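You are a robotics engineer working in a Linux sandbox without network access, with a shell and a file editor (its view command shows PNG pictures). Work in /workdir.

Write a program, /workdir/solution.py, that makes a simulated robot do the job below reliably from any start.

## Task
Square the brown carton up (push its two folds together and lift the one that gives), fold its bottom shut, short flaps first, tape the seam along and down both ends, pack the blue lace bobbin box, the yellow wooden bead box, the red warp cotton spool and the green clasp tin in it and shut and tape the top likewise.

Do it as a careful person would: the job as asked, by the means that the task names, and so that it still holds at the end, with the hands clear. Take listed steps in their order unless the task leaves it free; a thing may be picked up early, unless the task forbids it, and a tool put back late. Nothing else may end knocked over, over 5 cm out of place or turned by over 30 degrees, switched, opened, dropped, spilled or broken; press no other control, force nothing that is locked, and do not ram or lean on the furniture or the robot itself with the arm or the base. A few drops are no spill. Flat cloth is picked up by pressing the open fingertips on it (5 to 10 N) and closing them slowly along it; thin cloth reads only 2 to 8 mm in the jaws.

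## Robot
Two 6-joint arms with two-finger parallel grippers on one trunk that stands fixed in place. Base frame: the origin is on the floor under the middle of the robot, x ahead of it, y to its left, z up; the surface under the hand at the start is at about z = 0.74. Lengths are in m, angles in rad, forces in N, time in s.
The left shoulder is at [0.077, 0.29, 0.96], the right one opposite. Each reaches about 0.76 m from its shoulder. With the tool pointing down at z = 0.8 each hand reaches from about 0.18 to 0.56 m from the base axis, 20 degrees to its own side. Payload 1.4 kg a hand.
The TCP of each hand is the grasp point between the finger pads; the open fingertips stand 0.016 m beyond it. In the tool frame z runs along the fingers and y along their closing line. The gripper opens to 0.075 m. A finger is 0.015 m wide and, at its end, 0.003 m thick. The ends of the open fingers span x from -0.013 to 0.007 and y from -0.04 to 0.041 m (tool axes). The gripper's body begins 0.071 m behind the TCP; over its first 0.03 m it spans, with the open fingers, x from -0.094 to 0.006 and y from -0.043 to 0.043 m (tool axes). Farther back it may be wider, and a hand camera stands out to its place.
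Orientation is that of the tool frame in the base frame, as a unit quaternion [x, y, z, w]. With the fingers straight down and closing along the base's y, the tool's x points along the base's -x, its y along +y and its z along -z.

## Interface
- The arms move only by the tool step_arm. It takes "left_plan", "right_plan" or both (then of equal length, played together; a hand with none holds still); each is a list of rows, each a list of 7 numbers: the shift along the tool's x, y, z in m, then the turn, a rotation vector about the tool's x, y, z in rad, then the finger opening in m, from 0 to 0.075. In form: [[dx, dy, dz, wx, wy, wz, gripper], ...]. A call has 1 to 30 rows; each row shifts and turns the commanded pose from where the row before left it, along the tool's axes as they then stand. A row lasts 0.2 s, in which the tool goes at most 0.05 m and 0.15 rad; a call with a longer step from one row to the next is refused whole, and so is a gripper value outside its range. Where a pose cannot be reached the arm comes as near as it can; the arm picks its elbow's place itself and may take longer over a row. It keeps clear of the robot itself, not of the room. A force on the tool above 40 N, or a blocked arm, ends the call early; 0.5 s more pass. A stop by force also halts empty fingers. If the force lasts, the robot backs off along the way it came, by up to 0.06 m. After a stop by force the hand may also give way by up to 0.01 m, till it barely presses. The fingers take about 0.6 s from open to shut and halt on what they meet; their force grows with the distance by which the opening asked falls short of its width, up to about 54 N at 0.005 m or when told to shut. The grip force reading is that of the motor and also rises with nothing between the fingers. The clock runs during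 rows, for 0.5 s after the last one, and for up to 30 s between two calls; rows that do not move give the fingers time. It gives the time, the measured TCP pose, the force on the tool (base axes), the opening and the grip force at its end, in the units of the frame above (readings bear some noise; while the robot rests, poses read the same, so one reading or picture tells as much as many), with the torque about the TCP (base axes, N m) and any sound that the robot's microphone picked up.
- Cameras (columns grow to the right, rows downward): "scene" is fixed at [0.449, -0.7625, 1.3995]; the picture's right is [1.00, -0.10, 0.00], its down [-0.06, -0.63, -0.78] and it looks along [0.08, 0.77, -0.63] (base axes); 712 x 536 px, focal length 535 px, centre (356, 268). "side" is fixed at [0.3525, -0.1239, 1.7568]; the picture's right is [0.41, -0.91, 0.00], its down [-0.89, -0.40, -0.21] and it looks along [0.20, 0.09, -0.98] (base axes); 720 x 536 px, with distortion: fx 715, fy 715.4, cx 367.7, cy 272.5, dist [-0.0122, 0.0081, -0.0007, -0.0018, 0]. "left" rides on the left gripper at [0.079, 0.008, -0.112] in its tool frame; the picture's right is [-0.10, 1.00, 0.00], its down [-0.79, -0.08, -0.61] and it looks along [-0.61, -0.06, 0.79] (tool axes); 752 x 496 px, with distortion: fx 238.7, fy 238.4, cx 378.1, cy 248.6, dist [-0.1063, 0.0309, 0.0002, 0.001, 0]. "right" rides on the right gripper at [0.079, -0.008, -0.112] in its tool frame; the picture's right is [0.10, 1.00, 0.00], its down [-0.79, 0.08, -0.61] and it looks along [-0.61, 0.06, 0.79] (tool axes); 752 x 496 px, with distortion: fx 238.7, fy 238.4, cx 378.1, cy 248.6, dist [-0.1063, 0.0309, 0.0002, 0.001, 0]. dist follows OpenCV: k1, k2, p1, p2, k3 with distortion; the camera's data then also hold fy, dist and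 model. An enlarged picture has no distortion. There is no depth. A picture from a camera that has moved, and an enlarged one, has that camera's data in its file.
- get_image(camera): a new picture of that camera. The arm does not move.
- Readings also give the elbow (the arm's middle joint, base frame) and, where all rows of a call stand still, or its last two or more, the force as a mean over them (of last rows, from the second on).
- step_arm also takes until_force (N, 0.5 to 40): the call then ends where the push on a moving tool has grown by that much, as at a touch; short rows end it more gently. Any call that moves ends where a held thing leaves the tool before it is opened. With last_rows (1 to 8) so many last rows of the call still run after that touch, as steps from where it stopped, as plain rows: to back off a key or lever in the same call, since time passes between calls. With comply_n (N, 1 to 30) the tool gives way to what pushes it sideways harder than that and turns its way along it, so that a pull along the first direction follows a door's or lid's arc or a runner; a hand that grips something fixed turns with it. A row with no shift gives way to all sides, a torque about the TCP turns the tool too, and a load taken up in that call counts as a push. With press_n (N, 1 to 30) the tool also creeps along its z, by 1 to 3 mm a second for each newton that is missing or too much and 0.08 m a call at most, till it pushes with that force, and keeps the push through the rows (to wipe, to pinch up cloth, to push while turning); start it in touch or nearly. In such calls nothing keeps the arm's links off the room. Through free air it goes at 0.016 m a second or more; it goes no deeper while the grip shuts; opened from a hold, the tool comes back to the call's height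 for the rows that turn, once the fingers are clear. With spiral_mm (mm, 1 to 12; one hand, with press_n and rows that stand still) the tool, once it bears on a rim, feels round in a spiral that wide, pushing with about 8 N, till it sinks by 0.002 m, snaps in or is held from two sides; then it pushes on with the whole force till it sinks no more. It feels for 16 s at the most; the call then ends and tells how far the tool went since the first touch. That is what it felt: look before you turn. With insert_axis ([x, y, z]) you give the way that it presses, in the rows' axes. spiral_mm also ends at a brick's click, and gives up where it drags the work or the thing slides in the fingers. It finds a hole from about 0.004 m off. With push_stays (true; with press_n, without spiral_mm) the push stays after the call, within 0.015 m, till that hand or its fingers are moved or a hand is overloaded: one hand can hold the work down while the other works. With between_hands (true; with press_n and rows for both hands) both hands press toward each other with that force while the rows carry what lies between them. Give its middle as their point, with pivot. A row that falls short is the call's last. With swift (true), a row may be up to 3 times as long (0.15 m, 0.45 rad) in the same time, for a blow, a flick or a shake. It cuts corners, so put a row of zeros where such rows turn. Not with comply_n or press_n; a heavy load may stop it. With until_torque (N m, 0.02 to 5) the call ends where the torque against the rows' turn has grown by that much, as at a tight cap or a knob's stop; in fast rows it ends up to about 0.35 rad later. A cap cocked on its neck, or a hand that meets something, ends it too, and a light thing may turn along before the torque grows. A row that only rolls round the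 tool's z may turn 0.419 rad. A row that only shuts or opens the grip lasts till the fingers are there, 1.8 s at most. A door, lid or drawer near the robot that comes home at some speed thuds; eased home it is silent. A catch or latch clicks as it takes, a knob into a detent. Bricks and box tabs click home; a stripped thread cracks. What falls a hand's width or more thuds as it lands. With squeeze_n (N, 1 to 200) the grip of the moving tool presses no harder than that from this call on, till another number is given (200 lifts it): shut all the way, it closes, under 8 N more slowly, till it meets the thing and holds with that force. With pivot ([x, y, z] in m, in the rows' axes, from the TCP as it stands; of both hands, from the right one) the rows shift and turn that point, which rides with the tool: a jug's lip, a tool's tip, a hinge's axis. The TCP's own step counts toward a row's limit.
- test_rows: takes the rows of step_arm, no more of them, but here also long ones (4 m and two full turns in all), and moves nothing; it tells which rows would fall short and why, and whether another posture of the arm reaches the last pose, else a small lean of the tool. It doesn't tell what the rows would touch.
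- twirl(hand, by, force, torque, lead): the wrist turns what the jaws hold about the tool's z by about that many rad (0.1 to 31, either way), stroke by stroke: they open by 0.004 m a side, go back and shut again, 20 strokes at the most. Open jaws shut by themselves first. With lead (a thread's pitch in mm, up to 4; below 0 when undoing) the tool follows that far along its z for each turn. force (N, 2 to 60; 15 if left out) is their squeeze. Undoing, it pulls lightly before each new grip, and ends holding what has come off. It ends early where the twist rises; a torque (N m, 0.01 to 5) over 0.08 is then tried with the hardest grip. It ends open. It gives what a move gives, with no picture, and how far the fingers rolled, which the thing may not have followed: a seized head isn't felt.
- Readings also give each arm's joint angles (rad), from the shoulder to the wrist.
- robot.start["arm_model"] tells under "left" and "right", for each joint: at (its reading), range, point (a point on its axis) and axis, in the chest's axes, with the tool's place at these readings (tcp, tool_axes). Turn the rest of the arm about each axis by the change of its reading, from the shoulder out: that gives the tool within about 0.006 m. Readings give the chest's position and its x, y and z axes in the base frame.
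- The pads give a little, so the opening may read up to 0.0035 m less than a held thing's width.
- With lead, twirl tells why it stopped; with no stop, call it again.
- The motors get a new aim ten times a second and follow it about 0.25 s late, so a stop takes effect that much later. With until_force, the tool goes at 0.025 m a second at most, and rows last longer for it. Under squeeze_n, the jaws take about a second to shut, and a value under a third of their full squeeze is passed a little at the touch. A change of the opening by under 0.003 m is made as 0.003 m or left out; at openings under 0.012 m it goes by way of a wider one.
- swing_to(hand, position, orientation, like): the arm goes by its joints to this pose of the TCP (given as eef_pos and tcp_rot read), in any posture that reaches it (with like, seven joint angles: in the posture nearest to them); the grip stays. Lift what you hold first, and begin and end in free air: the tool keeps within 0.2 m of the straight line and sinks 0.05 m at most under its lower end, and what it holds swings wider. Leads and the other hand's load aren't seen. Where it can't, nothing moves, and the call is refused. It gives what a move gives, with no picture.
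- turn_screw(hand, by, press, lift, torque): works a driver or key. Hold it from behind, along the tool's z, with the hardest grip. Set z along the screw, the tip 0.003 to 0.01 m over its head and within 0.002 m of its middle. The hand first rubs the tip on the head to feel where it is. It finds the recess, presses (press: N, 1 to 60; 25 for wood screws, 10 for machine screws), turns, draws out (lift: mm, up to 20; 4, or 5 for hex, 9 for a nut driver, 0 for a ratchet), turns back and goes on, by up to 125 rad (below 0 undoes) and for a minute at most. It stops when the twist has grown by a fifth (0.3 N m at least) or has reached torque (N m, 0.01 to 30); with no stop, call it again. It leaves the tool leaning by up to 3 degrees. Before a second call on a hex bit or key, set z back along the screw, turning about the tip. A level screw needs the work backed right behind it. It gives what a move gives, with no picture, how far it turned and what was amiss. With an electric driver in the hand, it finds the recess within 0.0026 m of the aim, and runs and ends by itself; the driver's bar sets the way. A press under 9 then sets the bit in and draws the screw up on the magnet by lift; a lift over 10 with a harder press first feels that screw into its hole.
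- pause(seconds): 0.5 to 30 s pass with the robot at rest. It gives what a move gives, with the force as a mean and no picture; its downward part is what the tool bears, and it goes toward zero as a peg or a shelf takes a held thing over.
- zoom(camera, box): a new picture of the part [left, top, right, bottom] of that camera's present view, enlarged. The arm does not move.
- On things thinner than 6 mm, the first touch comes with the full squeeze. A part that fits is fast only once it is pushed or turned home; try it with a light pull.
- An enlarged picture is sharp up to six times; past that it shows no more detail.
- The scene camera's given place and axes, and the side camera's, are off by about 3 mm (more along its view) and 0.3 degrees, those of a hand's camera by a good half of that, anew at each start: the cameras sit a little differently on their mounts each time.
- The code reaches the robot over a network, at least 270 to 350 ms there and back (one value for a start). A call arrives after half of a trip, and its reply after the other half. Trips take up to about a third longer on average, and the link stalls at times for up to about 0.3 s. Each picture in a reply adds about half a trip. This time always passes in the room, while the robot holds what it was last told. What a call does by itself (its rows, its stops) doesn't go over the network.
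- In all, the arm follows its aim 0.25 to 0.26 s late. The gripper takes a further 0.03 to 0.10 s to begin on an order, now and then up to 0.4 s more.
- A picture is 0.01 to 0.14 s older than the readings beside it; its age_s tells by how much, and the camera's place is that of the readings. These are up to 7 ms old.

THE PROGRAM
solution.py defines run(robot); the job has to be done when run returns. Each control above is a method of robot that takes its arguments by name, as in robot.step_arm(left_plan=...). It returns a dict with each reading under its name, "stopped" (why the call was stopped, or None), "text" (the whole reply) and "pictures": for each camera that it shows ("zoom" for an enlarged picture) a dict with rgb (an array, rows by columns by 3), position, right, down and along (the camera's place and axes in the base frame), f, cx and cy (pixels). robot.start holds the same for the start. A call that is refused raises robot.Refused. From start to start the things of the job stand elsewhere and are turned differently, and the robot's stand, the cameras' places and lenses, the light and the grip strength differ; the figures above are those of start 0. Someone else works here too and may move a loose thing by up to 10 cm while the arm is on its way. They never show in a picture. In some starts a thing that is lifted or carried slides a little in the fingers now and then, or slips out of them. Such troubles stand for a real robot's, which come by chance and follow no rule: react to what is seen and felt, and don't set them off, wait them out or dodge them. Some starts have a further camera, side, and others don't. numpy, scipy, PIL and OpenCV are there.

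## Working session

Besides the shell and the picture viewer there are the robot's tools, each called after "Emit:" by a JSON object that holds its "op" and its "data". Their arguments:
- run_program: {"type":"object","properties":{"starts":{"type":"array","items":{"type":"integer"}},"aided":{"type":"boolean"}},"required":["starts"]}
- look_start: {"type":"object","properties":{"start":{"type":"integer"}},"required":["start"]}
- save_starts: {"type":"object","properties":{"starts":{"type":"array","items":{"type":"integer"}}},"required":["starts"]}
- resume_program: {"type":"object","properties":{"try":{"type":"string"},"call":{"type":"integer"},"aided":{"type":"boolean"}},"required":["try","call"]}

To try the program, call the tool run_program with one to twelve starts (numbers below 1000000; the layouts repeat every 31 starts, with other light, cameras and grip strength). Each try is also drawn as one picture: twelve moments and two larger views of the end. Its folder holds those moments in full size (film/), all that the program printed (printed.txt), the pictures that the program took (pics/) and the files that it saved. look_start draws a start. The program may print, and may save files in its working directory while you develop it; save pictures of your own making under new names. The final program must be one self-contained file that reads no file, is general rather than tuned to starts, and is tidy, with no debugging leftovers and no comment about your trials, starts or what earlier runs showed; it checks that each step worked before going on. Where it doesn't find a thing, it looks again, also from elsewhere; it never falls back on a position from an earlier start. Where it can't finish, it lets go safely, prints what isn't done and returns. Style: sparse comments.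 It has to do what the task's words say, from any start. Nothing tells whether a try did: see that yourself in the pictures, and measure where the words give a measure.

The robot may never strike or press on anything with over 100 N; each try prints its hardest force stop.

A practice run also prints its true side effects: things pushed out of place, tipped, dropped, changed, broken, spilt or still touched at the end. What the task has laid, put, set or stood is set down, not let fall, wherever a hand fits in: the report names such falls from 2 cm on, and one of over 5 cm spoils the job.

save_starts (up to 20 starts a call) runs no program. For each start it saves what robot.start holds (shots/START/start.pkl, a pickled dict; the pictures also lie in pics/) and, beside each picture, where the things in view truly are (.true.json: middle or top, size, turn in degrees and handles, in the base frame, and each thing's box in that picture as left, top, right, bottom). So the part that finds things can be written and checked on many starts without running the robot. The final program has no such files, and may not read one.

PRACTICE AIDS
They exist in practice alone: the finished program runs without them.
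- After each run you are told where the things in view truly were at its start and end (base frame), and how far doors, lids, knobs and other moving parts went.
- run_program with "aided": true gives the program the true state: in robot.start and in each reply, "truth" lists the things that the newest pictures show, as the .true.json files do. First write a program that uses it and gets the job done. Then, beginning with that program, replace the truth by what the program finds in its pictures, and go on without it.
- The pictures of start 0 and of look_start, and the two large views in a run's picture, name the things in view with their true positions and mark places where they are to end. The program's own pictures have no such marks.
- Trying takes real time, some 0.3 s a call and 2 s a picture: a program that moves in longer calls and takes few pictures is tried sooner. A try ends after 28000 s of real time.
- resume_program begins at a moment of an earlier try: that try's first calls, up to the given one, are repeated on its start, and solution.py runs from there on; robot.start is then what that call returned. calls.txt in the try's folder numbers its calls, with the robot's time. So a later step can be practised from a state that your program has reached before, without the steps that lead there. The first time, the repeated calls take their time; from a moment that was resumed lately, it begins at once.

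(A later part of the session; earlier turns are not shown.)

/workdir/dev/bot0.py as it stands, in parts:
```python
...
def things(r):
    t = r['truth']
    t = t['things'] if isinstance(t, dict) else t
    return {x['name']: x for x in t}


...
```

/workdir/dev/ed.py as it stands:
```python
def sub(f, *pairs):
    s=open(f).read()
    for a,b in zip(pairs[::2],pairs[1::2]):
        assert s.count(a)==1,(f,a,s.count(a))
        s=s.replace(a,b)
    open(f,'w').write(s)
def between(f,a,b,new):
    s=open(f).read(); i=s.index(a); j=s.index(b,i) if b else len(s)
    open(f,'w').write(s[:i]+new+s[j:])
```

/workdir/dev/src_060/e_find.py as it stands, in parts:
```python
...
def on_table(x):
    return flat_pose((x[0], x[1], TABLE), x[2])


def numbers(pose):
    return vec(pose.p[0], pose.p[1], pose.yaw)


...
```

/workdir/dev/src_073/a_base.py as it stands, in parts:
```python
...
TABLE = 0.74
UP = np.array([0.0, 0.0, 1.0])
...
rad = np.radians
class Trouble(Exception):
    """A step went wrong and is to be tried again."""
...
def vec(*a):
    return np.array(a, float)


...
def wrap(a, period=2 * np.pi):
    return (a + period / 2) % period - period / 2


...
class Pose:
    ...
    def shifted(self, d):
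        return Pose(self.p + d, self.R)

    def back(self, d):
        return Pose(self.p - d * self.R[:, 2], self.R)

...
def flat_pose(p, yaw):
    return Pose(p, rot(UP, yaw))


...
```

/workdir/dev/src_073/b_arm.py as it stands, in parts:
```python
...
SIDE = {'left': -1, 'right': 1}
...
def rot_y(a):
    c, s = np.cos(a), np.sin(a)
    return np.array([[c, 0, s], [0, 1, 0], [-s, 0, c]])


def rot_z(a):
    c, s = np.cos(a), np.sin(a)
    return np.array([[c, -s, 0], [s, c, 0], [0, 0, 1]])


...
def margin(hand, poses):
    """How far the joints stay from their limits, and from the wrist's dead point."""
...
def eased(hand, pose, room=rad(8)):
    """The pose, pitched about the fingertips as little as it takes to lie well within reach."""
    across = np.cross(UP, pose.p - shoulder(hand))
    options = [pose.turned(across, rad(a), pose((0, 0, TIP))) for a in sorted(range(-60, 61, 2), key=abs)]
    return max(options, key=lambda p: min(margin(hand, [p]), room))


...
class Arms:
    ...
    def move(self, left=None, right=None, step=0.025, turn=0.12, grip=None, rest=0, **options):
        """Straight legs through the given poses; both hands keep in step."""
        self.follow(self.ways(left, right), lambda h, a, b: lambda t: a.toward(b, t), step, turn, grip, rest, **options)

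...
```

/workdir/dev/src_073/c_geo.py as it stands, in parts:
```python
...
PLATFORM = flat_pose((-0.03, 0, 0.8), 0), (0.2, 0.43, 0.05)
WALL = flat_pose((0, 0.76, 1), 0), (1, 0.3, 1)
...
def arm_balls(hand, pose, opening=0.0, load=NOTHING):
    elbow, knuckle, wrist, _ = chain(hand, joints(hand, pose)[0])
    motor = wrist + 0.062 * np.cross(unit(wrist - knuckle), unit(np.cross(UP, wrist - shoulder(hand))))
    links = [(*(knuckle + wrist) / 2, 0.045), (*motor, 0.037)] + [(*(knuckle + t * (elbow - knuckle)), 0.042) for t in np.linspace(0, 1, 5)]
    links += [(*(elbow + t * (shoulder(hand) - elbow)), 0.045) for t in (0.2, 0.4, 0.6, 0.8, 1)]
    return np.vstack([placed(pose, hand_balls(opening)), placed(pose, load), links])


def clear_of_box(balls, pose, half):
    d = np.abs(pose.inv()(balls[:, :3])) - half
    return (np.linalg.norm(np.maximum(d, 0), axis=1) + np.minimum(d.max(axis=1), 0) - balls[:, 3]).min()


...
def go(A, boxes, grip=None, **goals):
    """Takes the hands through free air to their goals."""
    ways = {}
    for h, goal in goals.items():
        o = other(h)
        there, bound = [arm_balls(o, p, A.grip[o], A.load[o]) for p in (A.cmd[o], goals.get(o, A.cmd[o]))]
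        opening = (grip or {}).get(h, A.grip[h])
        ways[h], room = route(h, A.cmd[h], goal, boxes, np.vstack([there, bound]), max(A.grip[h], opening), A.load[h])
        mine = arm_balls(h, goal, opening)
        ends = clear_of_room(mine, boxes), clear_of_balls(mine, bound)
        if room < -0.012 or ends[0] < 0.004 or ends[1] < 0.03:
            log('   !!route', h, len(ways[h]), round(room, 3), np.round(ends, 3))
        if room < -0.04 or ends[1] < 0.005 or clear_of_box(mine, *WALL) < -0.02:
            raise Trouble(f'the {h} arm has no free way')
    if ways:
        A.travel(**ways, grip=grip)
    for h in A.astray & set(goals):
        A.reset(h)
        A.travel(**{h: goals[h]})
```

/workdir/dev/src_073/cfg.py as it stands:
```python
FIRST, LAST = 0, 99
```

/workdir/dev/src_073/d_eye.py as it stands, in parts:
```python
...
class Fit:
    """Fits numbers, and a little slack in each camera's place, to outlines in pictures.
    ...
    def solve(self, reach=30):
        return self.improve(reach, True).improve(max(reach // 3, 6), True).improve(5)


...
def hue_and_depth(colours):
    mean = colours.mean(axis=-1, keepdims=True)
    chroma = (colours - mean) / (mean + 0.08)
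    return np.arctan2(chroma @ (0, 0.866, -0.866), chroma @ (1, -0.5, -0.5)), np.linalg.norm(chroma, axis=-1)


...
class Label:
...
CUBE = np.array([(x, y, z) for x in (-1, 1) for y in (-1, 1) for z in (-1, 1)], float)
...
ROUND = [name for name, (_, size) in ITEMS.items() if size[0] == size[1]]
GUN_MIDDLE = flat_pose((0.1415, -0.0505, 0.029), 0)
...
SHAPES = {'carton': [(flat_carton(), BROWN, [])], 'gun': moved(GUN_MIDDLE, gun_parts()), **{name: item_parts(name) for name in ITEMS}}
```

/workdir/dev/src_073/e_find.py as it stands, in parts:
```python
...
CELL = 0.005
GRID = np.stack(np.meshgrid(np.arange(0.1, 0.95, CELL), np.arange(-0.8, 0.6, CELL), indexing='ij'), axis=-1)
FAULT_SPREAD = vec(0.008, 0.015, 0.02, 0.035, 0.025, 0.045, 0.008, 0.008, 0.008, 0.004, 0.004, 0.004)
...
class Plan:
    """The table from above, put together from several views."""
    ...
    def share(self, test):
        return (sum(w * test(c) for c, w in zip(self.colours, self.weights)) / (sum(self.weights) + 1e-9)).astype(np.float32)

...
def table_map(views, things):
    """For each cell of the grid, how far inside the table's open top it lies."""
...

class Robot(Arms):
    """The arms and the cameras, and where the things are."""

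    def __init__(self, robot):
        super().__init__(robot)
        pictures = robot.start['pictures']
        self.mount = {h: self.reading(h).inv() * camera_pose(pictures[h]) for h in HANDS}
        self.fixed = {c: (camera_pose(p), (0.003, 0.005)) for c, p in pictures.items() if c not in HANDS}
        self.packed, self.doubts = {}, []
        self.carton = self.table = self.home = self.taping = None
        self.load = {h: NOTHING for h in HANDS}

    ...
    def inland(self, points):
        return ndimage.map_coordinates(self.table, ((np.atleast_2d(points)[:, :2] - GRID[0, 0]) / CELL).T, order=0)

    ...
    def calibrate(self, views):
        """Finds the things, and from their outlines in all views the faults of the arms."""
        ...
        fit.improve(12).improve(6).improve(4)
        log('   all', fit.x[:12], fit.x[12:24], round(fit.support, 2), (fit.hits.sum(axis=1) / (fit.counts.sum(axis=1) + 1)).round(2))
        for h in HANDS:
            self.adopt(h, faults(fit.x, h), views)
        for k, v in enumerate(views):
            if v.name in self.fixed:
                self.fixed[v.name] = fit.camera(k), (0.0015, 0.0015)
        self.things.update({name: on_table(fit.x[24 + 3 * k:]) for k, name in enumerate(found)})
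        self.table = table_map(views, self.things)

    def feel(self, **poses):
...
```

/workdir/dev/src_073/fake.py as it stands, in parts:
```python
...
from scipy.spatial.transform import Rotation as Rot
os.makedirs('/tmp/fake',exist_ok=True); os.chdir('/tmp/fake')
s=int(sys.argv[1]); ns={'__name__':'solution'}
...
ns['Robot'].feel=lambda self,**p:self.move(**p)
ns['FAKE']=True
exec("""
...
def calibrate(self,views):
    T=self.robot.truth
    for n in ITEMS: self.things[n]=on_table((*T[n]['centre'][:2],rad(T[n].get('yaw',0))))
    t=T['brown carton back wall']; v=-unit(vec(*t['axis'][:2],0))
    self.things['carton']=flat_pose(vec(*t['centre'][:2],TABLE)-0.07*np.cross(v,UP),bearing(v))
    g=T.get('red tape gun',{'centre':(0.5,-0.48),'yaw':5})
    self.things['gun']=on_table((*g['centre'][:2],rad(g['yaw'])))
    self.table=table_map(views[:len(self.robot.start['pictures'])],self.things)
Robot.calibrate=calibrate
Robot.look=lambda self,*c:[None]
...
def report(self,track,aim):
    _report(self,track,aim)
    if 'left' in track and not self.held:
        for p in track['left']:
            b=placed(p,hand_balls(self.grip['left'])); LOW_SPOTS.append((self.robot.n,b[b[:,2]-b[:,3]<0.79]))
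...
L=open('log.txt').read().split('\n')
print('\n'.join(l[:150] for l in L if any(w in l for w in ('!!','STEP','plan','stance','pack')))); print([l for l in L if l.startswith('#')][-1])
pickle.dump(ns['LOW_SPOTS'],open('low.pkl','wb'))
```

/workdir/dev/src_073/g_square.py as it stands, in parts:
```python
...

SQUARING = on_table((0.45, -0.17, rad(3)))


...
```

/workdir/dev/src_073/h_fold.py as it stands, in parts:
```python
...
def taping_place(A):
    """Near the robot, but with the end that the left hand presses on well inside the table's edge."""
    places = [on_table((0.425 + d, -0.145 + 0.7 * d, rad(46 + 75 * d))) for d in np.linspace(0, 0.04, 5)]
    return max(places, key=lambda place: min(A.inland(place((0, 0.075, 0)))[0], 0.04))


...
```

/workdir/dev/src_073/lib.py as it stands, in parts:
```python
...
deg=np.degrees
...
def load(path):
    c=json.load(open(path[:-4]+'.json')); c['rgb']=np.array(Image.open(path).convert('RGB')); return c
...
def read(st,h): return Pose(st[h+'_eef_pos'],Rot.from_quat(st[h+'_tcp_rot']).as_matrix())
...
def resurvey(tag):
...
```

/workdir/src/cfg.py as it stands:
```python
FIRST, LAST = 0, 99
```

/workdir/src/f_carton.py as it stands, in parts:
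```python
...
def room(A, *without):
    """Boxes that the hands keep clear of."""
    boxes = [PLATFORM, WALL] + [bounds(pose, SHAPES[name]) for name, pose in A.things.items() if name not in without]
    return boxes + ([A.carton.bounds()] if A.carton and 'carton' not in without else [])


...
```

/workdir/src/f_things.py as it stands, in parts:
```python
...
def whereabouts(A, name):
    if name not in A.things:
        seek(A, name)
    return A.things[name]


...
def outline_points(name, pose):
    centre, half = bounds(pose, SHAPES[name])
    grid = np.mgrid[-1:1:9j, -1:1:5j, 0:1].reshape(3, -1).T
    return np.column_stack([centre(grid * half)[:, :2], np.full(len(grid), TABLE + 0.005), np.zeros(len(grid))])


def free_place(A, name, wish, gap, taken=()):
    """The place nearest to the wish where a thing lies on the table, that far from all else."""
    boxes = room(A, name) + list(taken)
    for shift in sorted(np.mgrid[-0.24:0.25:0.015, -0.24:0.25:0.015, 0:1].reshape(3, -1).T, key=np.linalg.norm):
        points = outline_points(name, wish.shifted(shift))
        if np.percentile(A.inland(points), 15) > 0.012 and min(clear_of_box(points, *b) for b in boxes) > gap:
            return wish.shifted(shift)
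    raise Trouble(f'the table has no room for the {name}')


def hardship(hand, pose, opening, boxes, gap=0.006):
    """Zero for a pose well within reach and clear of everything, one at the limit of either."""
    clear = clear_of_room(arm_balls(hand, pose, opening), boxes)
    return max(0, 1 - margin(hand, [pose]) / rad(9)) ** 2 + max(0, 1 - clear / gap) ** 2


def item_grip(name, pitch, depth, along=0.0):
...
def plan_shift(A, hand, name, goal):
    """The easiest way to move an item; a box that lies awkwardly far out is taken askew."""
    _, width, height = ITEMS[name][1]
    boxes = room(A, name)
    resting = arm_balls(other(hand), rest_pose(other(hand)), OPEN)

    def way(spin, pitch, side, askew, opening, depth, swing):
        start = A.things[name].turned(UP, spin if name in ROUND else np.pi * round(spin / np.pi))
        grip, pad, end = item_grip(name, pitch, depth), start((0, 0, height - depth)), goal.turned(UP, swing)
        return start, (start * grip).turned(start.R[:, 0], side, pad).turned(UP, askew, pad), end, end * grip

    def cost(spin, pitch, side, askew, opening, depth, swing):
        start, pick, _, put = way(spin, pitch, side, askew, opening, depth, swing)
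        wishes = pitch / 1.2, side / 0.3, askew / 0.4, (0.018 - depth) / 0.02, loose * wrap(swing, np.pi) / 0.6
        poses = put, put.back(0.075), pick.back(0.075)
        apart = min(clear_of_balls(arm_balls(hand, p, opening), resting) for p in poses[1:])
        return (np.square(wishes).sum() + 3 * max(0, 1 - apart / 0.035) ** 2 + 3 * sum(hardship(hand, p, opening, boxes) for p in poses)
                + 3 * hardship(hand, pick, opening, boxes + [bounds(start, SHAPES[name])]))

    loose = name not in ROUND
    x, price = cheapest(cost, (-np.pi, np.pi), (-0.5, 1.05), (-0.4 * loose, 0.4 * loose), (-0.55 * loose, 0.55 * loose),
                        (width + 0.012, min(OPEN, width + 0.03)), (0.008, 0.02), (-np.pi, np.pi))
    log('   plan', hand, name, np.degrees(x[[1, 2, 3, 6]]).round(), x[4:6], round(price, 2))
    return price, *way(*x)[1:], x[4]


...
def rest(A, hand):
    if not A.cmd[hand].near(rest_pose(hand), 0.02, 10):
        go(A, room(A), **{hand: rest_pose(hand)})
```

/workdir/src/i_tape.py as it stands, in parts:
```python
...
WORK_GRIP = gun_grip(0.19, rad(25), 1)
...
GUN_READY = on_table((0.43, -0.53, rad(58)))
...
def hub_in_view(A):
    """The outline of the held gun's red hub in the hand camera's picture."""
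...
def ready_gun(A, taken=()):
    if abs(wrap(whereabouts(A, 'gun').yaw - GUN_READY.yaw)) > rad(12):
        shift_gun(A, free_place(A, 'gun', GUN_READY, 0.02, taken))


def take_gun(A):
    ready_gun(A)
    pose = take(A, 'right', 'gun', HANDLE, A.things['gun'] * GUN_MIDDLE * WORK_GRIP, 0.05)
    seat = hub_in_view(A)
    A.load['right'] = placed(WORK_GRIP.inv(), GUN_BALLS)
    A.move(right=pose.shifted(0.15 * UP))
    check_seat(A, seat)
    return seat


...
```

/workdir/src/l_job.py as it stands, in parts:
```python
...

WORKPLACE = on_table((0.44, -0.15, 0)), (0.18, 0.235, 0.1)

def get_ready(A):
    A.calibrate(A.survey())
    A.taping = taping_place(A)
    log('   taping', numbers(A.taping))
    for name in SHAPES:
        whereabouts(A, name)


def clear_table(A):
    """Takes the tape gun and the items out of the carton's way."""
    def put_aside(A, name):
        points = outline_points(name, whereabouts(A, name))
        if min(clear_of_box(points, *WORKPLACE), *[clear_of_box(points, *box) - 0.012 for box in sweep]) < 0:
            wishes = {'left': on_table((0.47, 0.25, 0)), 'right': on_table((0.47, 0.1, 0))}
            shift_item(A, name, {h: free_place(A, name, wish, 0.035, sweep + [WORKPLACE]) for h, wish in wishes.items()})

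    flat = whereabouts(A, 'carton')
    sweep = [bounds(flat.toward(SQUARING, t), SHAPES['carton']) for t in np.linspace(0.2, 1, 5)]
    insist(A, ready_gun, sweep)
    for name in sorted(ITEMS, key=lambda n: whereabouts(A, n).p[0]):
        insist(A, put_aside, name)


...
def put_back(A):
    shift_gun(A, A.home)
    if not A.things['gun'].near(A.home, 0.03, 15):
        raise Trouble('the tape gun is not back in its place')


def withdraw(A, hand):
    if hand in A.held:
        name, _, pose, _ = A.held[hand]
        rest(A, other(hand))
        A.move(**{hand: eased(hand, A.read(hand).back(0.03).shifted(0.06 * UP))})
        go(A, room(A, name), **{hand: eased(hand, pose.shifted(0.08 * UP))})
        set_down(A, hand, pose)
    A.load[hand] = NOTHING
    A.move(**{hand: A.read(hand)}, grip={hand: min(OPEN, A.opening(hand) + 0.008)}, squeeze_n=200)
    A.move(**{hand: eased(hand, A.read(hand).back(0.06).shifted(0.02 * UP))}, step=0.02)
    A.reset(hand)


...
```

```bash
cd /workdir/src; python3 - <<'E'
exec(open('/workdir/dev/ed.py').read())
sub('e_find.py','np.arange(0.1, 0.95, CELL)','np.arange(-0.12, 0.95, CELL)',
'class Robot(Arms):','''def find_leaflet(views):
    """A box for the leaflet that leans on the table, in a list; the list is empty if there is none."""
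    def sheet(x):
        return on_table(x) * Pose((0, 0, 0), rot_y(rad(30))) * flat_pose((0, 0, 0.1485), 0)

    pale = Plan(views, 0).share(lambda c: (hue_and_depth(c)[1] < 0.22) & (c[..., 1] > 1.25))
    yaws, scores = rad(np.arange(-70, 41, 4)), []
    for yaw in yaws:
        foot, around = np.zeros((2, 111, 111))
        for mask, points in (foot, np.mgrid[0.01:0.01:1j, -0.2:0.2:30j]), (around, np.mgrid[-0.02:-0.02:1j, -0.2:0.2:20j]), \\
                            (around, np.mgrid[-0.01:0.02:5j, -0.24:0.24:2j]):
            mask[tuple(np.rint(rot_z(yaw)[:2, :2] @ points.reshape(2, -1) / CELL + 55).astype(int))] = 1
        scores.append(cv2.filter2D(pale, -1, foot / foot.sum() - around / around.sum(), borderType=cv2.BORDER_CONSTANT))
    k, *cell = np.unravel_index(np.argmax(scores), np.shape(scores))
    fit = Fit(views, lambda x: [([sheet(x)(CUBE * (0.001, 0.21, 0.1485))], Label(), [])], (*GRID[tuple(cell)], yaws[k]), (0.015, 0.015, 0.06)).solve()
    log('   leaflet', np.max(scores), GRID[tuple(cell)], yaws[k], fit.x, fit.support)
    return [(sheet(fit.x) * flat_pose((0.03, 0, 0), 0), vec(0.03, 0.21, 0.1485))] * int(fit.support > 0.3)


class Robot(Arms):''',
"        self.packed, self.doubts = {}, []\n","        self.packed, self.doubts, self.leaflet = {}, [], []\n",
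"        self.table = table_map(views, self.things)\n","        self.table, self.leaflet = table_map(views, self.things), find_leaflet(views)\n")
sub('f_carton.py',"boxes = [PLATFORM, WALL] + [","boxes = [PLATFORM, WALL] + A.leaflet + [")
E
cat > ../dev/t_all.py <<'E'
exec(open('/workdir/src/lib.py').read())
import time
best={}
for d in sorted(glob.glob('/workdir/runs/07[0-3]*')):
    best[int(d.split('start')[1])%31]=os.path.basename(d)
os.makedirs('/workdir/dev/cal',exist_ok=True)
for L in sorted(best)[int(sys.argv[1])::2]:
    A,views,T=resurvey(best[L]); lines=[]
    def log(*a):
        if a[0]=='   leaflet': lines.append(a)
    t=time.time(); A.calibrate(views)
    err={n[:5]:int(1000*np.linalg.norm(A.things[n].p[:2]-T[{'gun':'red tape gun'}.get(n,n)]['centre'][:2])) if n in A.things else None for n in SHAPES if n!='carton' and {'gun':'red tape gun'}.get(n,n) in T}
    g=A.things.get('gun'); m=None
    if g:
        p=g*GUN_MIDDLE*WORK_GRIP; m=round(deg(margin('right',[p,p.back(0.075),p.shifted(0.15*UP)])))
    a=lines[0]
    print(L,f'{time.time()-t:.0f}s',list(err.values()),'gun',g and np.round(numbers(g)*(1,1,57.3),2),m,'| board',round(float(a[1]),2),np.round(a[4]*(1,1,57.3),2),round(a[5],2),flush=True)
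    pickle.dump({'things':{n:(p.p,p.R) for n,p in A.things.items()},'table':A.table,'leaflet':[(p.p,p.R,h) for p,h in A.leaflet]},open(f'/workdir/dev/cal/{L}.pkl','wb'))
E
export OMP_NUM_THREADS=1 OPENBLAS_NUM_THREADS=1; (python3 ../dev/t_all.py 0 > /tmp/a0.txt 2>&1 & python3 ../dev/t_all.py 1 > /tmp/a1.txt 2>&1; wait); sort -n /tmp/a0.txt /tmp/a1.txt
```

```text
0 11s [2, 2, 2, 2, 3] gun [ 0.53 -0.52  8.24] -15 | board 0.95 [ 0.77 -0.14  3.24] 0.61
1 13s [3, 3, 2, 3, 2] gun [ 0.52 -0.45 22.3 ] -10 | board 0.95 [ 0.75 -0.23  0.15] 0.63
2 11s [5, 5, 4, 4, 4] gun [ 0.45 -0.38 18.77] -10 | board 1.0 [ 0.67 -0.1   1.02] 0.7
3 11s [4, 5, 5, 4, 7] gun [ 0.61 -0.44 -5.09] -51 | board 0.9 [ 0.77 -0.12  0.39] 0.55
4 10s [4, 5, 5, 5] gun [ 0.56 -0.48 10.46] -25 | board 0.97 [ 0.82 -0.17 -0.13] 0.63
5 12s [1, 2, 1, 2] gun [ 0.55 -0.52 31.52] 9 | board 0.96 [ 0.76 -0.11 -5.42] 0.64
6 9s [2, 3, 3, 2, 2] gun [ 0.46 -0.43 10.57] -22 | board 0.91 [ 0.72 -0.12 -0.15] 0.62
7 9s [5, 4, 4, 5] gun [ 0.51 -0.53 10.59] -11 | board 0.91 [ 0.77 -0.22  0.06] 0.68
8 12s [4, 6, 6, 6, 5] gun [ 0.45 -0.44 21.59] -1 | board 0.83 [ 0.71 -0.02 -0.68] 0.67
9 11s [2, 3, 2, 3, 1] gun [ 0.49 -0.46 31.67] 6 | board 0.96 [ 0.7  -0.12  0.51] 0.65
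10 9s [5, 6, 7, 6] gun [ 0.48 -0.5  28.08] 9 | board 0.98 [ 0.68 -0.26 -2.58] 0.69
11 10s [1, 3, 3, 3, 3] gun [ 0.52 -0.48 -7.24] -44 | board 0.96 [ 0.63 -0.13 -6.04] 0.7
12 10s [2, 2, 3, 3] gun [  0.56  -0.53 -10.95] -43 | board 0.99 [ 0.75 -0.15 -0.35] 0.68
13 10s [1, 2, 2, 3, 2] gun [ 0.53 -0.42 -7.88] -47 | board 0.96 [ 0.72 -0.05 -8.69] 0.54
14 10s [4, 2, 2, 2, 1] gun [ 0.61 -0.45 -0.5 ] -42 | board 0.91 [ 0.76 -0.05 -3.26] 0.62
15 10s [3, 3, 3, 2, 3] gun [ 0.46 -0.48 10.89] -13 | board 0.94 [ 0.72 -0.17 -0.15] 0.67
16 9s [4, 3, 4, 4] gun [ 0.61 -0.47 15.51] -22 | board 0.93 [ 0.8  -0.09 -0.14] 0.6
17 9s [3, 1, 2, 3, 2] gun [ 0.47 -0.5  16.6 ] -2 | board 0.97 [ 0.7  -0.19  7.  ] 0.63
18 9s [6, 4, 5, 6, 6] gun [ 0.53 -0.46 31.75] 2 | board 0.97 [ 0.73 -0.23  0.3 ] 0.68
19 9s [3, 2, 2, 1, 1] gun [  0.1   -0.54 -13.81] 24 | board 0.86 [  0.46  -0.47 -40.55] 0.63
20 10s [3, 5, 5, 5, 5] gun [ 0.51 -0.48 -8.57] -39 | board 0.85 [ 0.76 -0.09 -3.96] 0.64
21 10s [4, 6, 6, 5, 5] gun [ 0.51 -0.38 10.45] -24 | board 0.97 [ 0.77 -0.07 -0.32] 0.63
22 10s [1, 0, 1, 1, 0] gun [ 0.46 -0.45 13.9 ] -18 | board 0.95 [ 0.64 -0.1  11.89] 0.59
23 9s [1, 0, 0, 0, 0] gun [ 0.55 -0.38  6.73] -35 | board 0.9 [ 0.71 -0.   -2.93] 0.6
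24 10s [4, 4, 4, 4, 4] gun [ 0.42 -0.48 10.76] -5 | board 0.97 [ 0.67 -0.17 -0.03] 0.72
25 11s [2, 2, 2, 1, 3] gun [ 0.52 -0.45  8.13] -28 | board 0.94 [ 0.68 -0.1  -8.67] 0.57
26 8s [3, 3, 3, 3, 2] gun [ 0.49 -0.41 32.89] 1 | board 0.94 [ 0.7  -0.04 -6.28] 0.71
27 10s [5, 5, 4, 4, 3] gun [ 0.61 -0.37 22.56] -19 | board 0.82 [ 0.82 -0.08 -3.11] 0.54
28 9s [2, 3, 3, 3, 5] gun [  0.51  -0.42 -10.04] -52 | board 0.79 [  0.72  -0.   -15.41] 0.6
29 10s [3, 1, 2, 2, 3] gun [ 0.54 -0.38 10.93] -34 | board 0.91 [ 0.72 -0.18 -0.66] 0.64
30 9s [3, 1, 2, 2, 2] gun [ 0.5  -0.45 -9.25] -48 | board 0.92 [ 0.68 -0.11  1.54] 0.66
```

```bash
cd /workdir/src; python3 - <<'E'
exec(open('/workdir/dev/ed.py').read())
sub('g_square.py',"""SQUARING = on_table((0.45, -0.17, rad(3)))
""",'''def squaring_place(A):
    """Before the right shoulder, and clear of the leaflet."""
    places = [on_table((0.45 - d, -0.17 + 0.8 * d, rad(3))) for d in np.linspace(0, 0.04, 5)]
    return max(places, key=lambda place: min([0.025] + [clear_of_box(outline_points('carton', place), *box) for box in A.leaflet]))
''')
s=open('l_job.py').read().replace('SQUARING','A.squaring'); open('l_job.py','w').write(s)
sub('l_job.py',"A.taping = taping_place(A)\n    log('   taping', numbers(A.taping))","A.squaring, A.taping = squaring_place(A), taping_place(A)\n    log('   places', numbers(A.squaring), numbers(A.taping))",
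"""        raise Trouble('the tape gun is not back in its place')
""","""        raise Trouble('the tape gun is not back in its place')
    rest(A, 'right')
""")
sub('e_find.py',"self.home = self.taping = None","self.home = self.squaring = self.taping = None")
sub('i_tape.py',"""    if abs(wrap(whereabouts(A, 'gun').yaw - GUN_READY.yaw)) > rad(12):
        shift_gun""","""    \"\"\"Moves the gun if it lies in the way, or so that the hand cannot take it for taping.\"\"\"
    grip = whereabouts(A, 'gun') * GUN_MIDDLE * WORK_GRIP
    points = outline_points('gun', A.things['gun'])
    if margin('right', [grip, grip.back(0.075)]) < rad(12) or any(clear_of_box(points, *box) < 0.01 for box in taken):
        shift_gun""",
"    seat = hub_in_view(A)\n","    A.home = A.home or A.things['gun']\n    seat = hub_in_view(A)\n")
between('fake.py',"    T=self.robot.truth\n","Robot.calibrate=calibrate","""    c=pickle.load(open('/workdir/dev/cal/'+str(LAYOUT)+'.pkl','rb'))
    self.things={n:Pose(*p) for n,p in c['things'].items()}; self.table=c['table']; self.leaflet=[(Pose(p,R),h) for p,R,h in c['leaflet']]
    BOARD[:]=self.leaflet
BOARD=[]
""")
sub('fake.py',"ns['FAKE']=True","ns['FAKE']=True; ns['LAYOUT']=s",
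"os.makedirs('/tmp/fake',exist_ok=True); os.chdir('/tmp/fake')","os.makedirs('/tmp/fake'+sys.argv[1],exist_ok=True); os.chdir('/tmp/fake'+sys.argv[1])",
"    if 'left' in track and not self.held:","""    for h,t in track.items():
        c=min([clear_of_box(arm_balls(h,p,self.grip[h],self.load[h]),*b) for p in t for b in BOARD]+[1])
        if c<0.02: log('   !!BOARD',h,round(c,3),'call',self.robot.n,t[-1].p)
    if 'left' in track and not self.held:""",
"('!!','STEP','plan','stance','pack')","('!!','STEP','plan','stance','pack','places')")
E
./build.sh dev.py x_job.py cfg.py; export OMP_NUM_THREADS=1 OPENBLAS_NUM_THREADS=1; (python3 fake.py 19 > /tmp/f19.txt 2>&1 & python3 fake.py 17 > /tmp/f17.txt 2>&1; wait); cat /tmp/f19.txt | cut -c1-130; grep -E '!!|plan|Not|^#' /tmp/f17.txt | head -30
```

```text
Setback: the table has no room for the yellow wooden bead box
Setback: the table has no room for the yellow wooden bead box
Setback: the table has no room for the yellow wooden bead box
Setback: the table has no room for the yellow wooden bead box
Setback: the table has no room for the yellow wooden bead box
Setback: the table has no room for the yellow wooden bead box
Setback: the table has no room for the yellow wooden bead box
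While letting go: no smooth way for an arm
While letting go: an arm was stopped: it did not follow its rows
Setback: the table has no room for the yellow wooden bead box
While letting go: no smooth way for an arm
While letting go: no smooth way for an arm
Not done (the table has no room for the yellow wooden bead box): make room; square the carton up; stand it bottom up; fold the bot
==== STEP 0 find the things t 0.0
   places [ 0.42   -0.146   0.0524] [ 0.425  -0.145   0.8029]
==== STEP 1 make room t 24.549999999999997
   plan left red warp cotton spool [   0.    0.    0. -120.] [0.0722 0.018 ] 0.0
   plan right red warp cotton spool [37.  0.  0. 44.] [0.0689 0.0181] 0.29
   plan left green clasp tin [ 27.   0.   0. -13.] [0.0724 0.0181] 0.16
   plan right green clasp tin [57.  0.  0. 39.] [0.0625 0.008 ] 31.28
!!SETBACK put_aside the table has no room for the yellow wooden bead box
!!SETBACK put_aside the table has no room for the yellow wooden bead box
!!SETBACK put_aside the table has no room for the yellow wooden bead box
!!SETBACK put_aside the table has no room for the yellow wooden bead box
!!SETBACK put_aside the table has no room for the yellow wooden bead box
   !!MARGIN right -2.5 call 59 row 15 [  2. -14.  25.  87.  90.   0.]
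!!SETBACK put_aside the table has no room for the yellow wooden bead box
   !!MARGIN right -0.6 call 64 row 0 [  2. -18.  32.  82.  90.   0.]
   !!MARGIN right -2.5 call 65 row 19 [  2. -14.  25.  87.  90.   0.]
!!SETBACK put_aside the table has no room for the yellow wooden bead box
   !!MARGIN right -0.6 call 70 row 0 [  2. -16.  32.  82.  90.   0.]
!!LETGO no smooth way for an arm
!!LETGO an arm was stopped: it did not follow its rows
!!SETBACK put_aside the table has no room for the yellow wooden bead box
!!LETGO no smooth way for an arm
!!LETGO no smooth way for an arm
#74 t116 l [300 265 1341] e[-0 0 0|-0 0 0] F[0 1 0] o75.0 ['']
   plan left blue lace bobbin box [ 1.  0. -0.  1.] [0.0668 0.0147] 0.03
   plan right blue lace bobbin box [35.  0. -0. 16.] [0.0589 0.0113] 0.64
   plan left yellow wooden bead box [10. -0. -1. -1.] [0.0707 0.0187] 0.03
   plan right yellow wooden bead box [31.  8.  7. 19.] [0.0734 0.0151] 0.88
   plan left red warp cotton spool [56.  0.  0. 50.] [0.0612 0.0151] 0.71
   plan right red warp cotton spool [30.  0.  0. 73.] [0.0714 0.018 ] 0.19
   !!route right 2 -0.028 [0.065 0.182]
   plan left blue lace bobbin box [-0.  0.  1. -0.] [0.0617 0.0149] 0.02
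   plan right blue lace bobbin box [53. 15. 15.  2.] [0.0527 0.0089] 6.6
   plan left yellow wooden bead box [ 0. -0.  0. -0.] [0.0669 0.0181] 0.0
   plan right yellow wooden bead box [30.  9.  6.  1.] [0.0683 0.0141] 0.61
   plan left red warp cotton spool [-0.  0.  0.  6.] [0.0657 0.018 ] 0.0
   plan right red warp cotton spool [18.  0.  0. 23.] [0.0701 0.0181] 0.07
   plan left green clasp tin [11.  0.  0. 23.] [0.0729 0.0181] 0.03
   plan right green clasp tin [44.  0.  0.  4.] [0.0626 0.0179] 0.42
#359 t819 r [351 -289 971] e[0 0 -0|0 -0 0] F[0 -0 1] o50.0 ['']
```

```bash
cd /workdir/src; python3 - <<'E'
exec(open('/workdir/dev/ed.py').read())
sub('f_things.py',"""    \"\"\"The place nearest to the wish where a thing lies on the table, that far from all else.\"\"\"
    boxes = room(A, name) + list(taken)
""","""    \"\"\"The place nearest to the wish where a thing lies on the table, that far from all else and outside the taken areas.\"\"\"
    boxes = room(A, name) + [(pose, vec(*half) + (0.014 - gap) * vec(1, 1, 0)) for pose, half in taken]
""")
sub('l_job.py',"""    A.move(**{hand: eased(hand, A.read(hand).back(0.06).shifted(0.02 * UP))}, step=0.02)
""","""    if A.read(hand).p[2] < TABLE + 0.3:
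        A.move(**{hand: eased(hand, A.read(hand).back(0.06).shifted(0.02 * UP))}, step=0.02)
""")
sub('f_things.py',"log('   plan', hand, name,","log('   plan', hand, name, numbers(A.things[name])[:2].round(2), goal.p[:2].round(2),")
E
./build.sh dev.py x_job.py cfg.py; export OMP_NUM_THREADS=1 OPENBLAS_NUM_THREADS=1; python3 fake.py 19 2>&1 | cut -c1-130 | head -70; grep -B3 -A3 '!!route' /tmp/fake17/log.txt | cut -c1-150
```

```text
Setback: the table has no room for the yellow wooden bead box
Setback: the table has no room for the yellow wooden bead box
Setback: the table has no room for the yellow wooden bead box
Setback: the table has no room for the yellow wooden bead box
Setback: the table has no room for the yellow wooden bead box
Setback: the table has no room for the yellow wooden bead box
Setback: the table has no room for the yellow wooden bead box
Setback: the table has no room for the yellow wooden bead box
Not done (the table has no room for the yellow wooden bead box): make room; square the carton up; stand it bottom up; fold the bot
==== STEP 0 find the things t 0.0
   places [ 0.42   -0.146   0.0524] [ 0.425  -0.145   0.8029]
==== STEP 1 make room t 24.549999999999997
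   plan left red warp cotton spool [ 0.34 -0.  ] [0.53 0.18] [   0.    0.    0. -120.] [0.0722 0.018 ] 0.0
   plan right red warp cotton spool [ 0.34 -0.  ] [0.48 0.13] [32.  0.  0. 46.] [0.0683 0.0178] 0.22
   plan left green clasp tin [0.48 0.02] [0.64 0.19] [ 27.   0.   0. -13.] [0.0724 0.0181] 0.16
   plan right green clasp tin [0.48 0.02] [0.64 0.19] [57.  0.  0. 39.] [0.0625 0.008 ] 31.28
!!SETBACK put_aside the table has no room for the yellow wooden bead box
!!SETBACK put_aside the table has no room for the yellow wooden bead box
!!SETBACK put_aside the table has no room for the yellow wooden bead box
!!SETBACK put_aside the table has no room for the yellow wooden bead box
!!SETBACK put_aside the table has no room for the yellow wooden bead box
!!SETBACK put_aside the table has no room for the yellow wooden bead box
!!SETBACK put_aside the table has no room for the yellow wooden bead box
!!SETBACK put_aside the table has no room for the yellow wooden bead box
#65 t88 r [326 -290 1046] e[0 0 0|0 0 0] F[-0 1 -0] o75.0 ['']
#52 t101 r [322 103 836] e[-0 0 -0|-0 0 0] F[0 -0 1] o71.4 ['']
== MARK s1 call 52
==== STEP 2 square the carton up t 101.00000000000003
   !!route right 2 -0.028 [0.065 0.182]
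#53 t106 l [365 -14 920] e[0 -0 -0|0 -0 0] F[0 -0 0] o75.0 ['']
#53 t106 r [267 -278 931] e[-0 -0 -0|0 0 0] F[0 -0 1] o75.0 
#54 t109 l [396 -123 813] e[0 -0 -0|0 0 0] F[0 -0 0] o47.0 ['']
```

```bash
cd /workdir/src; python3 - <<'E'
exec(open('/workdir/dev/ed.py').read())
between('f_things.py','def free_place(','def hardship(','''def free_place(A, name, wish, gap, taken=()):
    """The place nearest to the wish where a thing lies on the table, outside the taken areas and if possible that far from all else."""
    shifts = sorted(np.mgrid[-0.24:0.25:0.015, -0.24:0.25:0.015, 0:1].reshape(3, -1).T, key=np.linalg.norm)
    boxes = room(A, name)

    def gaps(shift):
        points = outline_points(name, wish.shifted(shift))
        if np.percentile(A.inland(points), 15) < 0.012 or any(clear_of_box(points, *box) < 0.014 for box in taken):
            return 0
        return min(clear_of_box(points, *box) for box in boxes) / gap

    best = min((np.linalg.norm(s) + 0.1 * max(0, 1 - g), k) for k, s in enumerate(shifts) if (g := gaps(s)) > 0.5) if True else 0
    return wish.shifted(shifts[best[1]])


''')
between('f_things.py','def free_place(','def hardship(','''def free_place(A, name, wish, gap, taken=()):
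    """A place near the wish where a thing lies on the table, outside the taken areas and if possible that far from all else."""
    boxes, best, least = room(A, name), None, 1.0
    for shift in sorted(np.mgrid[-0.24:0.25:0.015, -0.24:0.25:0.015, 0:1].reshape(3, -1).T, key=np.linalg.norm):
        points, far = outline_points(name, wish.shifted(shift)), np.linalg.norm(shift)
        if far < least and np.percentile(A.inland(points), 15) > 0.012 and all(clear_of_box(points, *box) > 0.014 for box in taken):
            lack = max(0, 1 - min(clear_of_box(points, *box) for box in boxes) / gap)
            if lack < 0.55 and far + 0.12 * lack < least:
                best, least = wish.shifted(shift), far + 0.12 * lack
    if best is None:
        raise Trouble(f'the table has no room for the {name}')
    return best


''')
sub('c_geo.py',"""        mine = arm_balls(h, goal, opening)
""","""        if room < -0.015 and len(goals) > 1:
            for h in sorted(goals, key=lambda h: SIDE[h] * (goals[h].p[1] - A.cmd[h].p[1])):
                go(A, boxes, grip and {h: grip.get(h, A.grip[h])}, **{h: goals[h]})
            return
        mine = arm_balls(h, goal, opening)
""")
E
./build.sh dev.py x_job.py cfg.py; export OMP_NUM_THREADS=1 OPENBLAS_NUM_THREADS=1;  (python3 fake.py 19 > /tmp/f19.txt 2>&1 & python3 fake.py 17 > /tmp/f17.txt 2>&1; wait); cat /tmp/f19.txt | cut -c1-130; grep -E '!!|Not|^#' /tmp/f17.txt | head -30
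```

```text
==== STEP 0 find the things t 0.0
   places [ 0.42   -0.146   0.0524] [ 0.425  -0.145   0.8029]
==== STEP 1 make room t 24.549999999999997
   plan left red warp cotton spool [ 0.34 -0.  ] [0.53 0.18] [   0.    0.    0. -120.] [0.0722 0.018 ] 0.0
   plan right red warp cotton spool [ 0.34 -0.  ] [0.48 0.13] [32.  0.  0. 46.] [0.0683 0.0178] 0.22
   plan left green clasp tin [0.48 0.02] [0.62 0.2 ] [ 23.   0.   0. -12.] [0.0679 0.0179] 0.12
   plan right green clasp tin [0.48 0.02] [0.62 0.19] [57.  0.  0. 42.] [0.0693 0.008 ] 21.46
   plan left yellow wooden bead box [ 0.57 -0.07] [0.71 0.1 ] [ 53.   1.  -1. -15.] [0.0748 0.0169] 0.77
   plan right yellow wooden bead box [ 0.57 -0.07] [0.71 0.1 ] [58. 12. 12. 30.] [0.0748 0.0081] 39.44
   plan left blue lace bobbin box [0.62 0.07] [0.7  0.01] [ 54.   0.   1. -20.] [0.0619 0.008 ] 4.24
   plan right blue lace bobbin box [0.62 0.07] [0.7  0.01] [ 54. -11. -30.  27.] [0.0693 0.0081] 9.67
==== STEP 2 square the carton up t 100.40000000000003
==== STEP 3 stand it bottom up t 161.94999999999996
==== STEP 4 fold the bottom shut t 185.84999999999997
==== STEP 5 tape the bottom t 239.9
==== STEP 6 change ends t 336.5999999999999
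==== STEP 7 turn the carton over t 336.5999999999999
   stance left [ 43.  68. 185.] -0.34
   stance right [  32.   44. -110.] -0.1
   stance left [55. 18. 86.] -0.09
   stance right [ 49.  14. -75.] -0.04
   !!BOARD right 0.001 call 158 [ 0.4402 -0.2524  0.8294]
   !!BOARD right 0.017 call 159 [ 0.3087 -0.1945  0.986 ]
==== STEP 8 open the top t 384.7999999999999
   stance left [ 38.  60. 129.] -0.36
   stance right [ 38.  72. 225.] -0.23
==== STEP 9 pack the blue lace bobbin box t 417.54999999999984
   plan left blue lace bobbin box [0.7  0.01] [0.4  0.04] [54. -7.  2. -1.] [0.0544 0.008 ] 2.48
   plan right blue lace bobbin box [0.7  0.01] [0.4  0.04] [-27. -22.  -4. 153.] [0.0545 0.0083] 28.64
   pack blue lace bobbin box [30.  6. -8. -1.] [ 0.0113 -0.0972  0.01    0.0136] 0.32
==== STEP 10 pack the yellow wooden bead box t 475.0499999999996
   plan left yellow wooden bead box [0.71 0.1 ] [0.4  0.04] [52. -0. -1. -1.] [0.0715 0.0178] 0.59
   plan right yellow wooden bead box [0.71 0.1 ] [0.4  0.04] [52. 19. 23.  5.] [0.0652 0.0081] 55.78
   pack yellow wooden bead box [-27.  18.   1.   1.] [ 0.0113 -0.4401 -0.0098  0.0459] 0.44
==== STEP 11 pack the red warp cotton spool t 526.5999999999997
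   plan left red warp cotton spool [0.53 0.18] [0.4  0.06] [0. 0. 0. 7.] [0.0632 0.018 ] 0.0
   plan right red warp cotton spool [0.53 0.18] [0.4  0.06] [ 49.   0.   0. -28.] [0.074  0.0181] 0.5
   pack red warp cotton spool [ 9. 10.  1.  0.] [ 0.0132  0.1317 -0.0079 -0.0221] 0.15
==== STEP 12 pack the green clasp tin t 579.7499999999999
   plan left green clasp tin [0.62 0.2 ] [0.4  0.06] [23.  0.  0. 16.] [0.0709 0.018 ] 0.12
   plan right green clasp tin [0.62 0.2 ] [0.4  0.06] [57.  0.  0. 15.] [0.0711 0.008 ] 29.93
   pack green clasp tin [10. 31.  6.  4.] [ 0.0117 -0.228   0.0015 -0.0641] 0.51
==== STEP 13 fold the top shut t 632.95
==== STEP 14 tape the top t 696.8999999999999
==== STEP 15 put the tape gun back t 795.4499999999999
#350 t815 r [351 -289 971] e[-0 0 -0|0 -0 0] F[-0 1 -0] o50.0 ['']
#360 t819 r [351 -289 971] e[0 0 -0|0 -0 -0] F[0 -0 1] o50.0 ['']
```

```bash
cd /workdir/src; python3 - <<'E'
import pickle,re,numpy as np
for s in 17,19:
    L=open(f'/tmp/fake{s}/log.txt').read()
    mk={int(a):int(b) for a,b in re.findall(r'MARK s(\d+) call (\d+)',L)}
    P=np.vstack([b for n,b in pickle.load(open(f'/tmp/fake{s}/low.pkl','rb')) if mk[1]<n<=mk[8] or mk[12]<n])
    P=P[P[:,1]+P[:,3]>0.02]
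    print(s,(P[:,:2]-P[:,3:]).min(axis=0).round(3),(P[:,:2]+P[:,3:]).max(axis=0).round(3))
exec(open('/workdir/dev/ed.py').read())
sub('l_job.py',"WORKPLACE = on_table((0.44, -0.15, 0)), (0.18, 0.235, 0.1)","WORKPLACE = [(on_table((0.44, -0.2, 0)), (0.18, 0.185, 0.1)), (on_table((0.42, 0, 0)), (0.16, 0.03, 0.1)),\n             (on_table((0.395, 0, 0)), (0.135, 0.085, 0.1))]",
"if min(clear_of_box(points, *WORKPLACE), *[clear_of_box(points, *box) - 0.012 for box in sweep]) < 0:","if any(clear_of_box(points, *box) < gap for boxes, gap in ((WORKPLACE, 0), (sweep, 0.012)) for box in boxes):",
"on_table((0.47, 0.25, 0))","on_table((0.44, 0.22, 0))","0.035, sweep + [WORKPLACE])","0.033, sweep + WORKPLACE)")
E
./build.sh dev.py x_job.py cfg.py; export OMP_NUM_THREADS=1 OPENBLAS_NUM_THREADS=1; python3 fake.py 19 | grep -E 'plan left|!!|Not' | cut -c1-130; sed -n '/STEP 7/,/STEP 8/p' /tmp/fake19/log.txt | cut -c1-120 | tail -22
```

```text
17 [0.429 0.005] [0.531 0.181]
19 [0.331 0.011] [0.501 0.168]
Not done (the table has no room for the yellow wooden bead box): make room; square the carton up; stand it bottom up; fold the bot
   plan left red warp cotton spool [ 0.34 -0.  ] [0.5  0.14] [  0.   0.   0. -94.] [0.0622 0.018 ] 0.0
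   plan left green clasp tin [0.48 0.02] [0.57 0.22] [ 13.   0.   0. -10.] [0.0619 0.018 ] 0.03
!!SETBACK put_aside the table has no room for the yellow wooden bead box
!!SETBACK put_aside the table has no room for the yellow wooden bead box
!!SETBACK put_aside the table has no room for the yellow wooden bead box
!!SETBACK put_aside the table has no room for the yellow wooden bead box
!!SETBACK put_aside the table has no room for the yellow wooden bead box
!!SETBACK put_aside the table has no room for the yellow wooden bead box
!!SETBACK put_aside the table has no room for the yellow wooden bead box
!!SETBACK put_aside the table has no room for the yellow wooden bead box
```

```bash
cd /workdir/src; python3 - <<'E'
import pickle,re,numpy as np
for s in 17,:
    L=open(f'/tmp/fake{s}/log.txt').read()
    mk={int(a):int(b) for a,b in re.findall(r'MARK s(\d+) call (\d+)',L)}; print(mk)
    for n,b in pickle.load(open(f'/tmp/fake{s}/low.pkl','rb')):
        if (mk[1]<n<=mk[8] or mk[12]<n) and len(b) and (b[:,1]+b[:,3]).max()>0.06:
            k=np.argmax(b[:,1]+b[:,3]); print(n,b[k].round(3),end='; ')
E
cat > ../dev/t_park.py <<'E'
exec(open('/workdir/src/lib.py').read())
class B: pass
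for L in map(int,sys.argv[1:]):
    c=pickle.load(open(f'/workdir/dev/cal/{L}.pkl','rb')); A=Robot.__new__(Robot)
    A.things={n:Pose(*p) for n,p in c['things'].items()}; A.table=c['table']; A.leaflet=[(Pose(p,R),h) for p,R,h in c['leaflet']]; A.carton=None
    A.squaring=squaring_place(A); out=[]
    def shift_item(A,name,goals):
        out.append(f"{name[:4]} {A.things[name].p[:2].round(2)}->{goals['left'].p[:2].round(2)}"); A.things[name]=goals['left']
    def insist(A,step,*a): step(A,*a)
    def shift_gun(A,goal): out.append(f"gun {goal.p[:2].round(2)}"); A.things['gun']=goal
    try: clear_table(A)
    except Trouble as t: out.append(str(t))
    print(L,*out,sep=' | ')
    if len(sys.argv)==2:
        im=cv2.cvtColor(((A.table>0)*120).astype(np.uint8),cv2.COLOR_GRAY2RGB); im=cv2.resize(im,None,fx=4,fy=4)
        px=lambda p: np.rint((np.asarray(p)[...,1::-1]-GRID[0,0][::-1])/CELL*4+2).astype(np.int32)
        for (pose,half),col in [(b,(255,255,0)) for b in room(A)[2:]]+[(b,(255,0,0)) for b in WORKPLACE]:
            cv2.polylines(im,[px(pose(np.array([(1,1,0),(1,-1,0),(-1,-1,0),(-1,1,0)])*half))],True,col,1)
        sheet([im[::-1,::-1].copy()],1,900)
E
python3 ../dev/t_park.py 19
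```

```text
{0: 7, 1: 52, 2: 73, 3: 83, 4: 101, 5: 145, 6: 145, 7: 161, 8: 172, 9: 202, 10: 229, 11: 256, 12: 285, 13: 305, 14: 349, 15: 360}
63 [0.473 0.054 0.79  0.011]; 64 [0.502 0.066 0.803 0.014]; 64 [0.502 0.066 0.801 0.014]; 66 [0.502 0.063 0.802 0.014]; 66 [0.503 0.059 0.803 0.014]; 66 [0.503 0.056 0.804 0.014]; 68 [0.503 0.056 0.804 0.014]; 69 [0.502 0.066 0.799 0.014]; 69 [0.518 0.103 0.802 0.013]; 69 [0.518 0.103 0.802 0.013]; 69 [0.518 0.103 0.802 0.013]; 69 [0.518 0.103 0.802 0.013]; 69 [0.518 0.103 0.802 0.013]; 69 [0.518 0.103 0.802 0.013]; 69 [0.518 0.103 0.802 0.013]; 70 [0.472 0.082 0.796 0.011]; 70 [0.45  0.07  0.784 0.004]; 159 [0.484 0.121 0.803 0.013]; 160 [0.484 0.125 0.803 0.013]; 160 [0.485 0.133 0.803 0.013]; 160 [0.485 0.137 0.802 0.013]; 160 [0.485 0.145 0.802 0.013]; 160 [0.486 0.153 0.802 0.013]; 160 [0.486 0.16  0.802 0.013]; 160 [0.486 0.168 0.802 0.013]; 19 | red  [ 0.34 -0.  ]->[0.5  0.14] | gree [0.48 0.02]->[0.57 0.22] | the table has no room for the yellow wooden bead box
```

View /tmp/m.png

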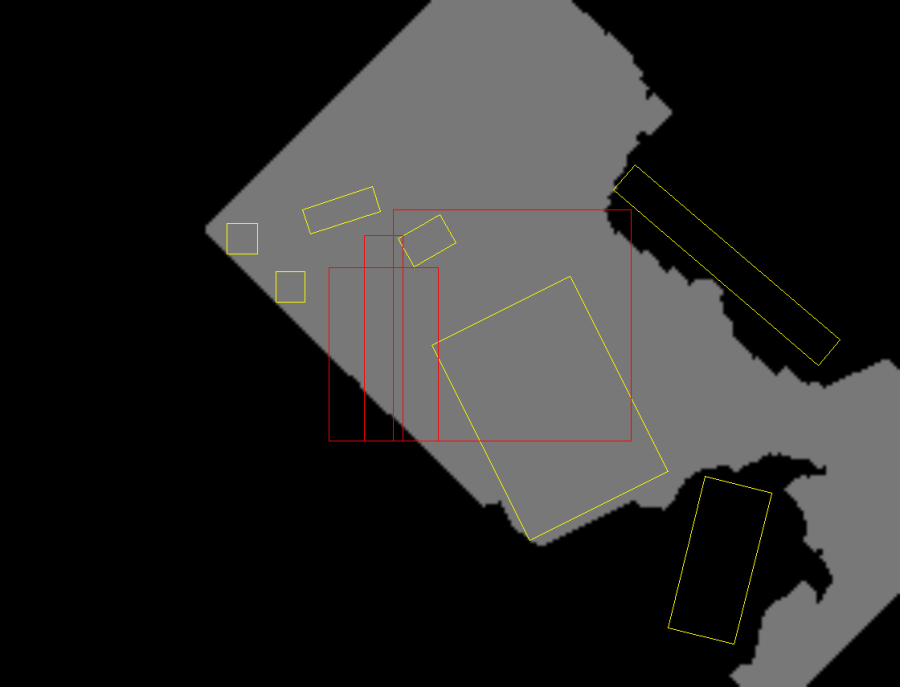

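```bash
cd /workdir/src; python3 - <<'E'
exec(open('/workdir/dev/ed.py').read())
sub('l_job.py',"on_table((0.44, 0.22, 0))","on_table((0.58 if name in ROUND else 0.47, 0.25, 0))")
sub('f_things.py',"np.percentile(A.inland(points), 15) > 0.012","np.percentile(A.inland(points), 15) > 0.016")
E
python3 ../dev/t_park.py $(seq 0 30)
```

```text
0 | gun [ 0.43 -0.53]
1 | gun [ 0.43 -0.53]
2 | gun [ 0.43 -0.53]
3 | gun [ 0.43 -0.53] | blue [0.42 0.13]->[0.47 0.32]
4 | gun [ 0.48 -0.53]
5 | gun [ 0.43 -0.53] | red  [0.55 0.1 ]->[0.61 0.28] | yell [ 0.64 -0.  ]->[0.47 0.3 ]
6 | gun [ 0.43 -0.53] | gree [0.47 0.12]->[0.53 0.25]
7 | gun [ 0.43 -0.53] | blue [0.33 0.07]->[0.47 0.31] | red  [0.52 0.  ]->[0.58 0.25]
8 | gun [ 0.43 -0.53]
9 | gun [ 0.43 -0.53] | blue [0.32 0.11]->[0.47 0.25]
10 | gun [ 0.43 -0.53] | yell [0.47 0.04]->[0.47 0.25]
11 | gun [ 0.43 -0.53] | blue [0.34 0.13]->[0.53 0.25] | gree [0.43 0.09]->[0.66 0.25]
12 | gun [ 0.43 -0.53] | yell [0.52 0.07]->[0.47 0.19]
13 | gun [ 0.46 -0.5 ]
14 | gun [ 0.43 -0.53] | blue [0.42 0.1 ]->[0.47 0.28] | yell [0.54 0.11]->[0.51 0.2 ]
15 | gun [ 0.43 -0.53]
16 | gun [ 0.48 -0.53]
17 | gun [ 0.43 -0.55] | blue [0.38 0.1 ]->[0.47 0.25] | yell [0.49 0.03]->[0.47 0.32] | red  [ 0.62 -0.11]->[0.58 0.25]
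18 | gun [ 0.43 -0.55] | blue [0.36 0.07]->[0.47 0.28] | yell [0.59 0.02]->[0.5  0.22]
19 | red  [ 0.34 -0.  ]->[0.58 0.22] | gree [0.48 0.02]->[0.52 0.15] | yell [ 0.57 -0.07]->[0.71 0.1 ]
20 | gun [ 0.43 -0.52]
21 | gun [ 0.44 -0.52]
22 | gun [ 0.43 -0.53]
23 | gun [ 0.43 -0.53]
24 | gun [ 0.43 -0.53] | red  [0.26 0.11]->[0.58 0.25]
25 | gun [ 0.43 -0.53]
26 | gun [ 0.43 -0.53]
27 | gun [ 0.48 -0.5 ]
28 | gun [ 0.44 -0.52]
29 | gun [ 0.43 -0.53]
30 | gun [ 0.43 -0.53] | yell [0.49 0.11]->[0.48 0.18]
```

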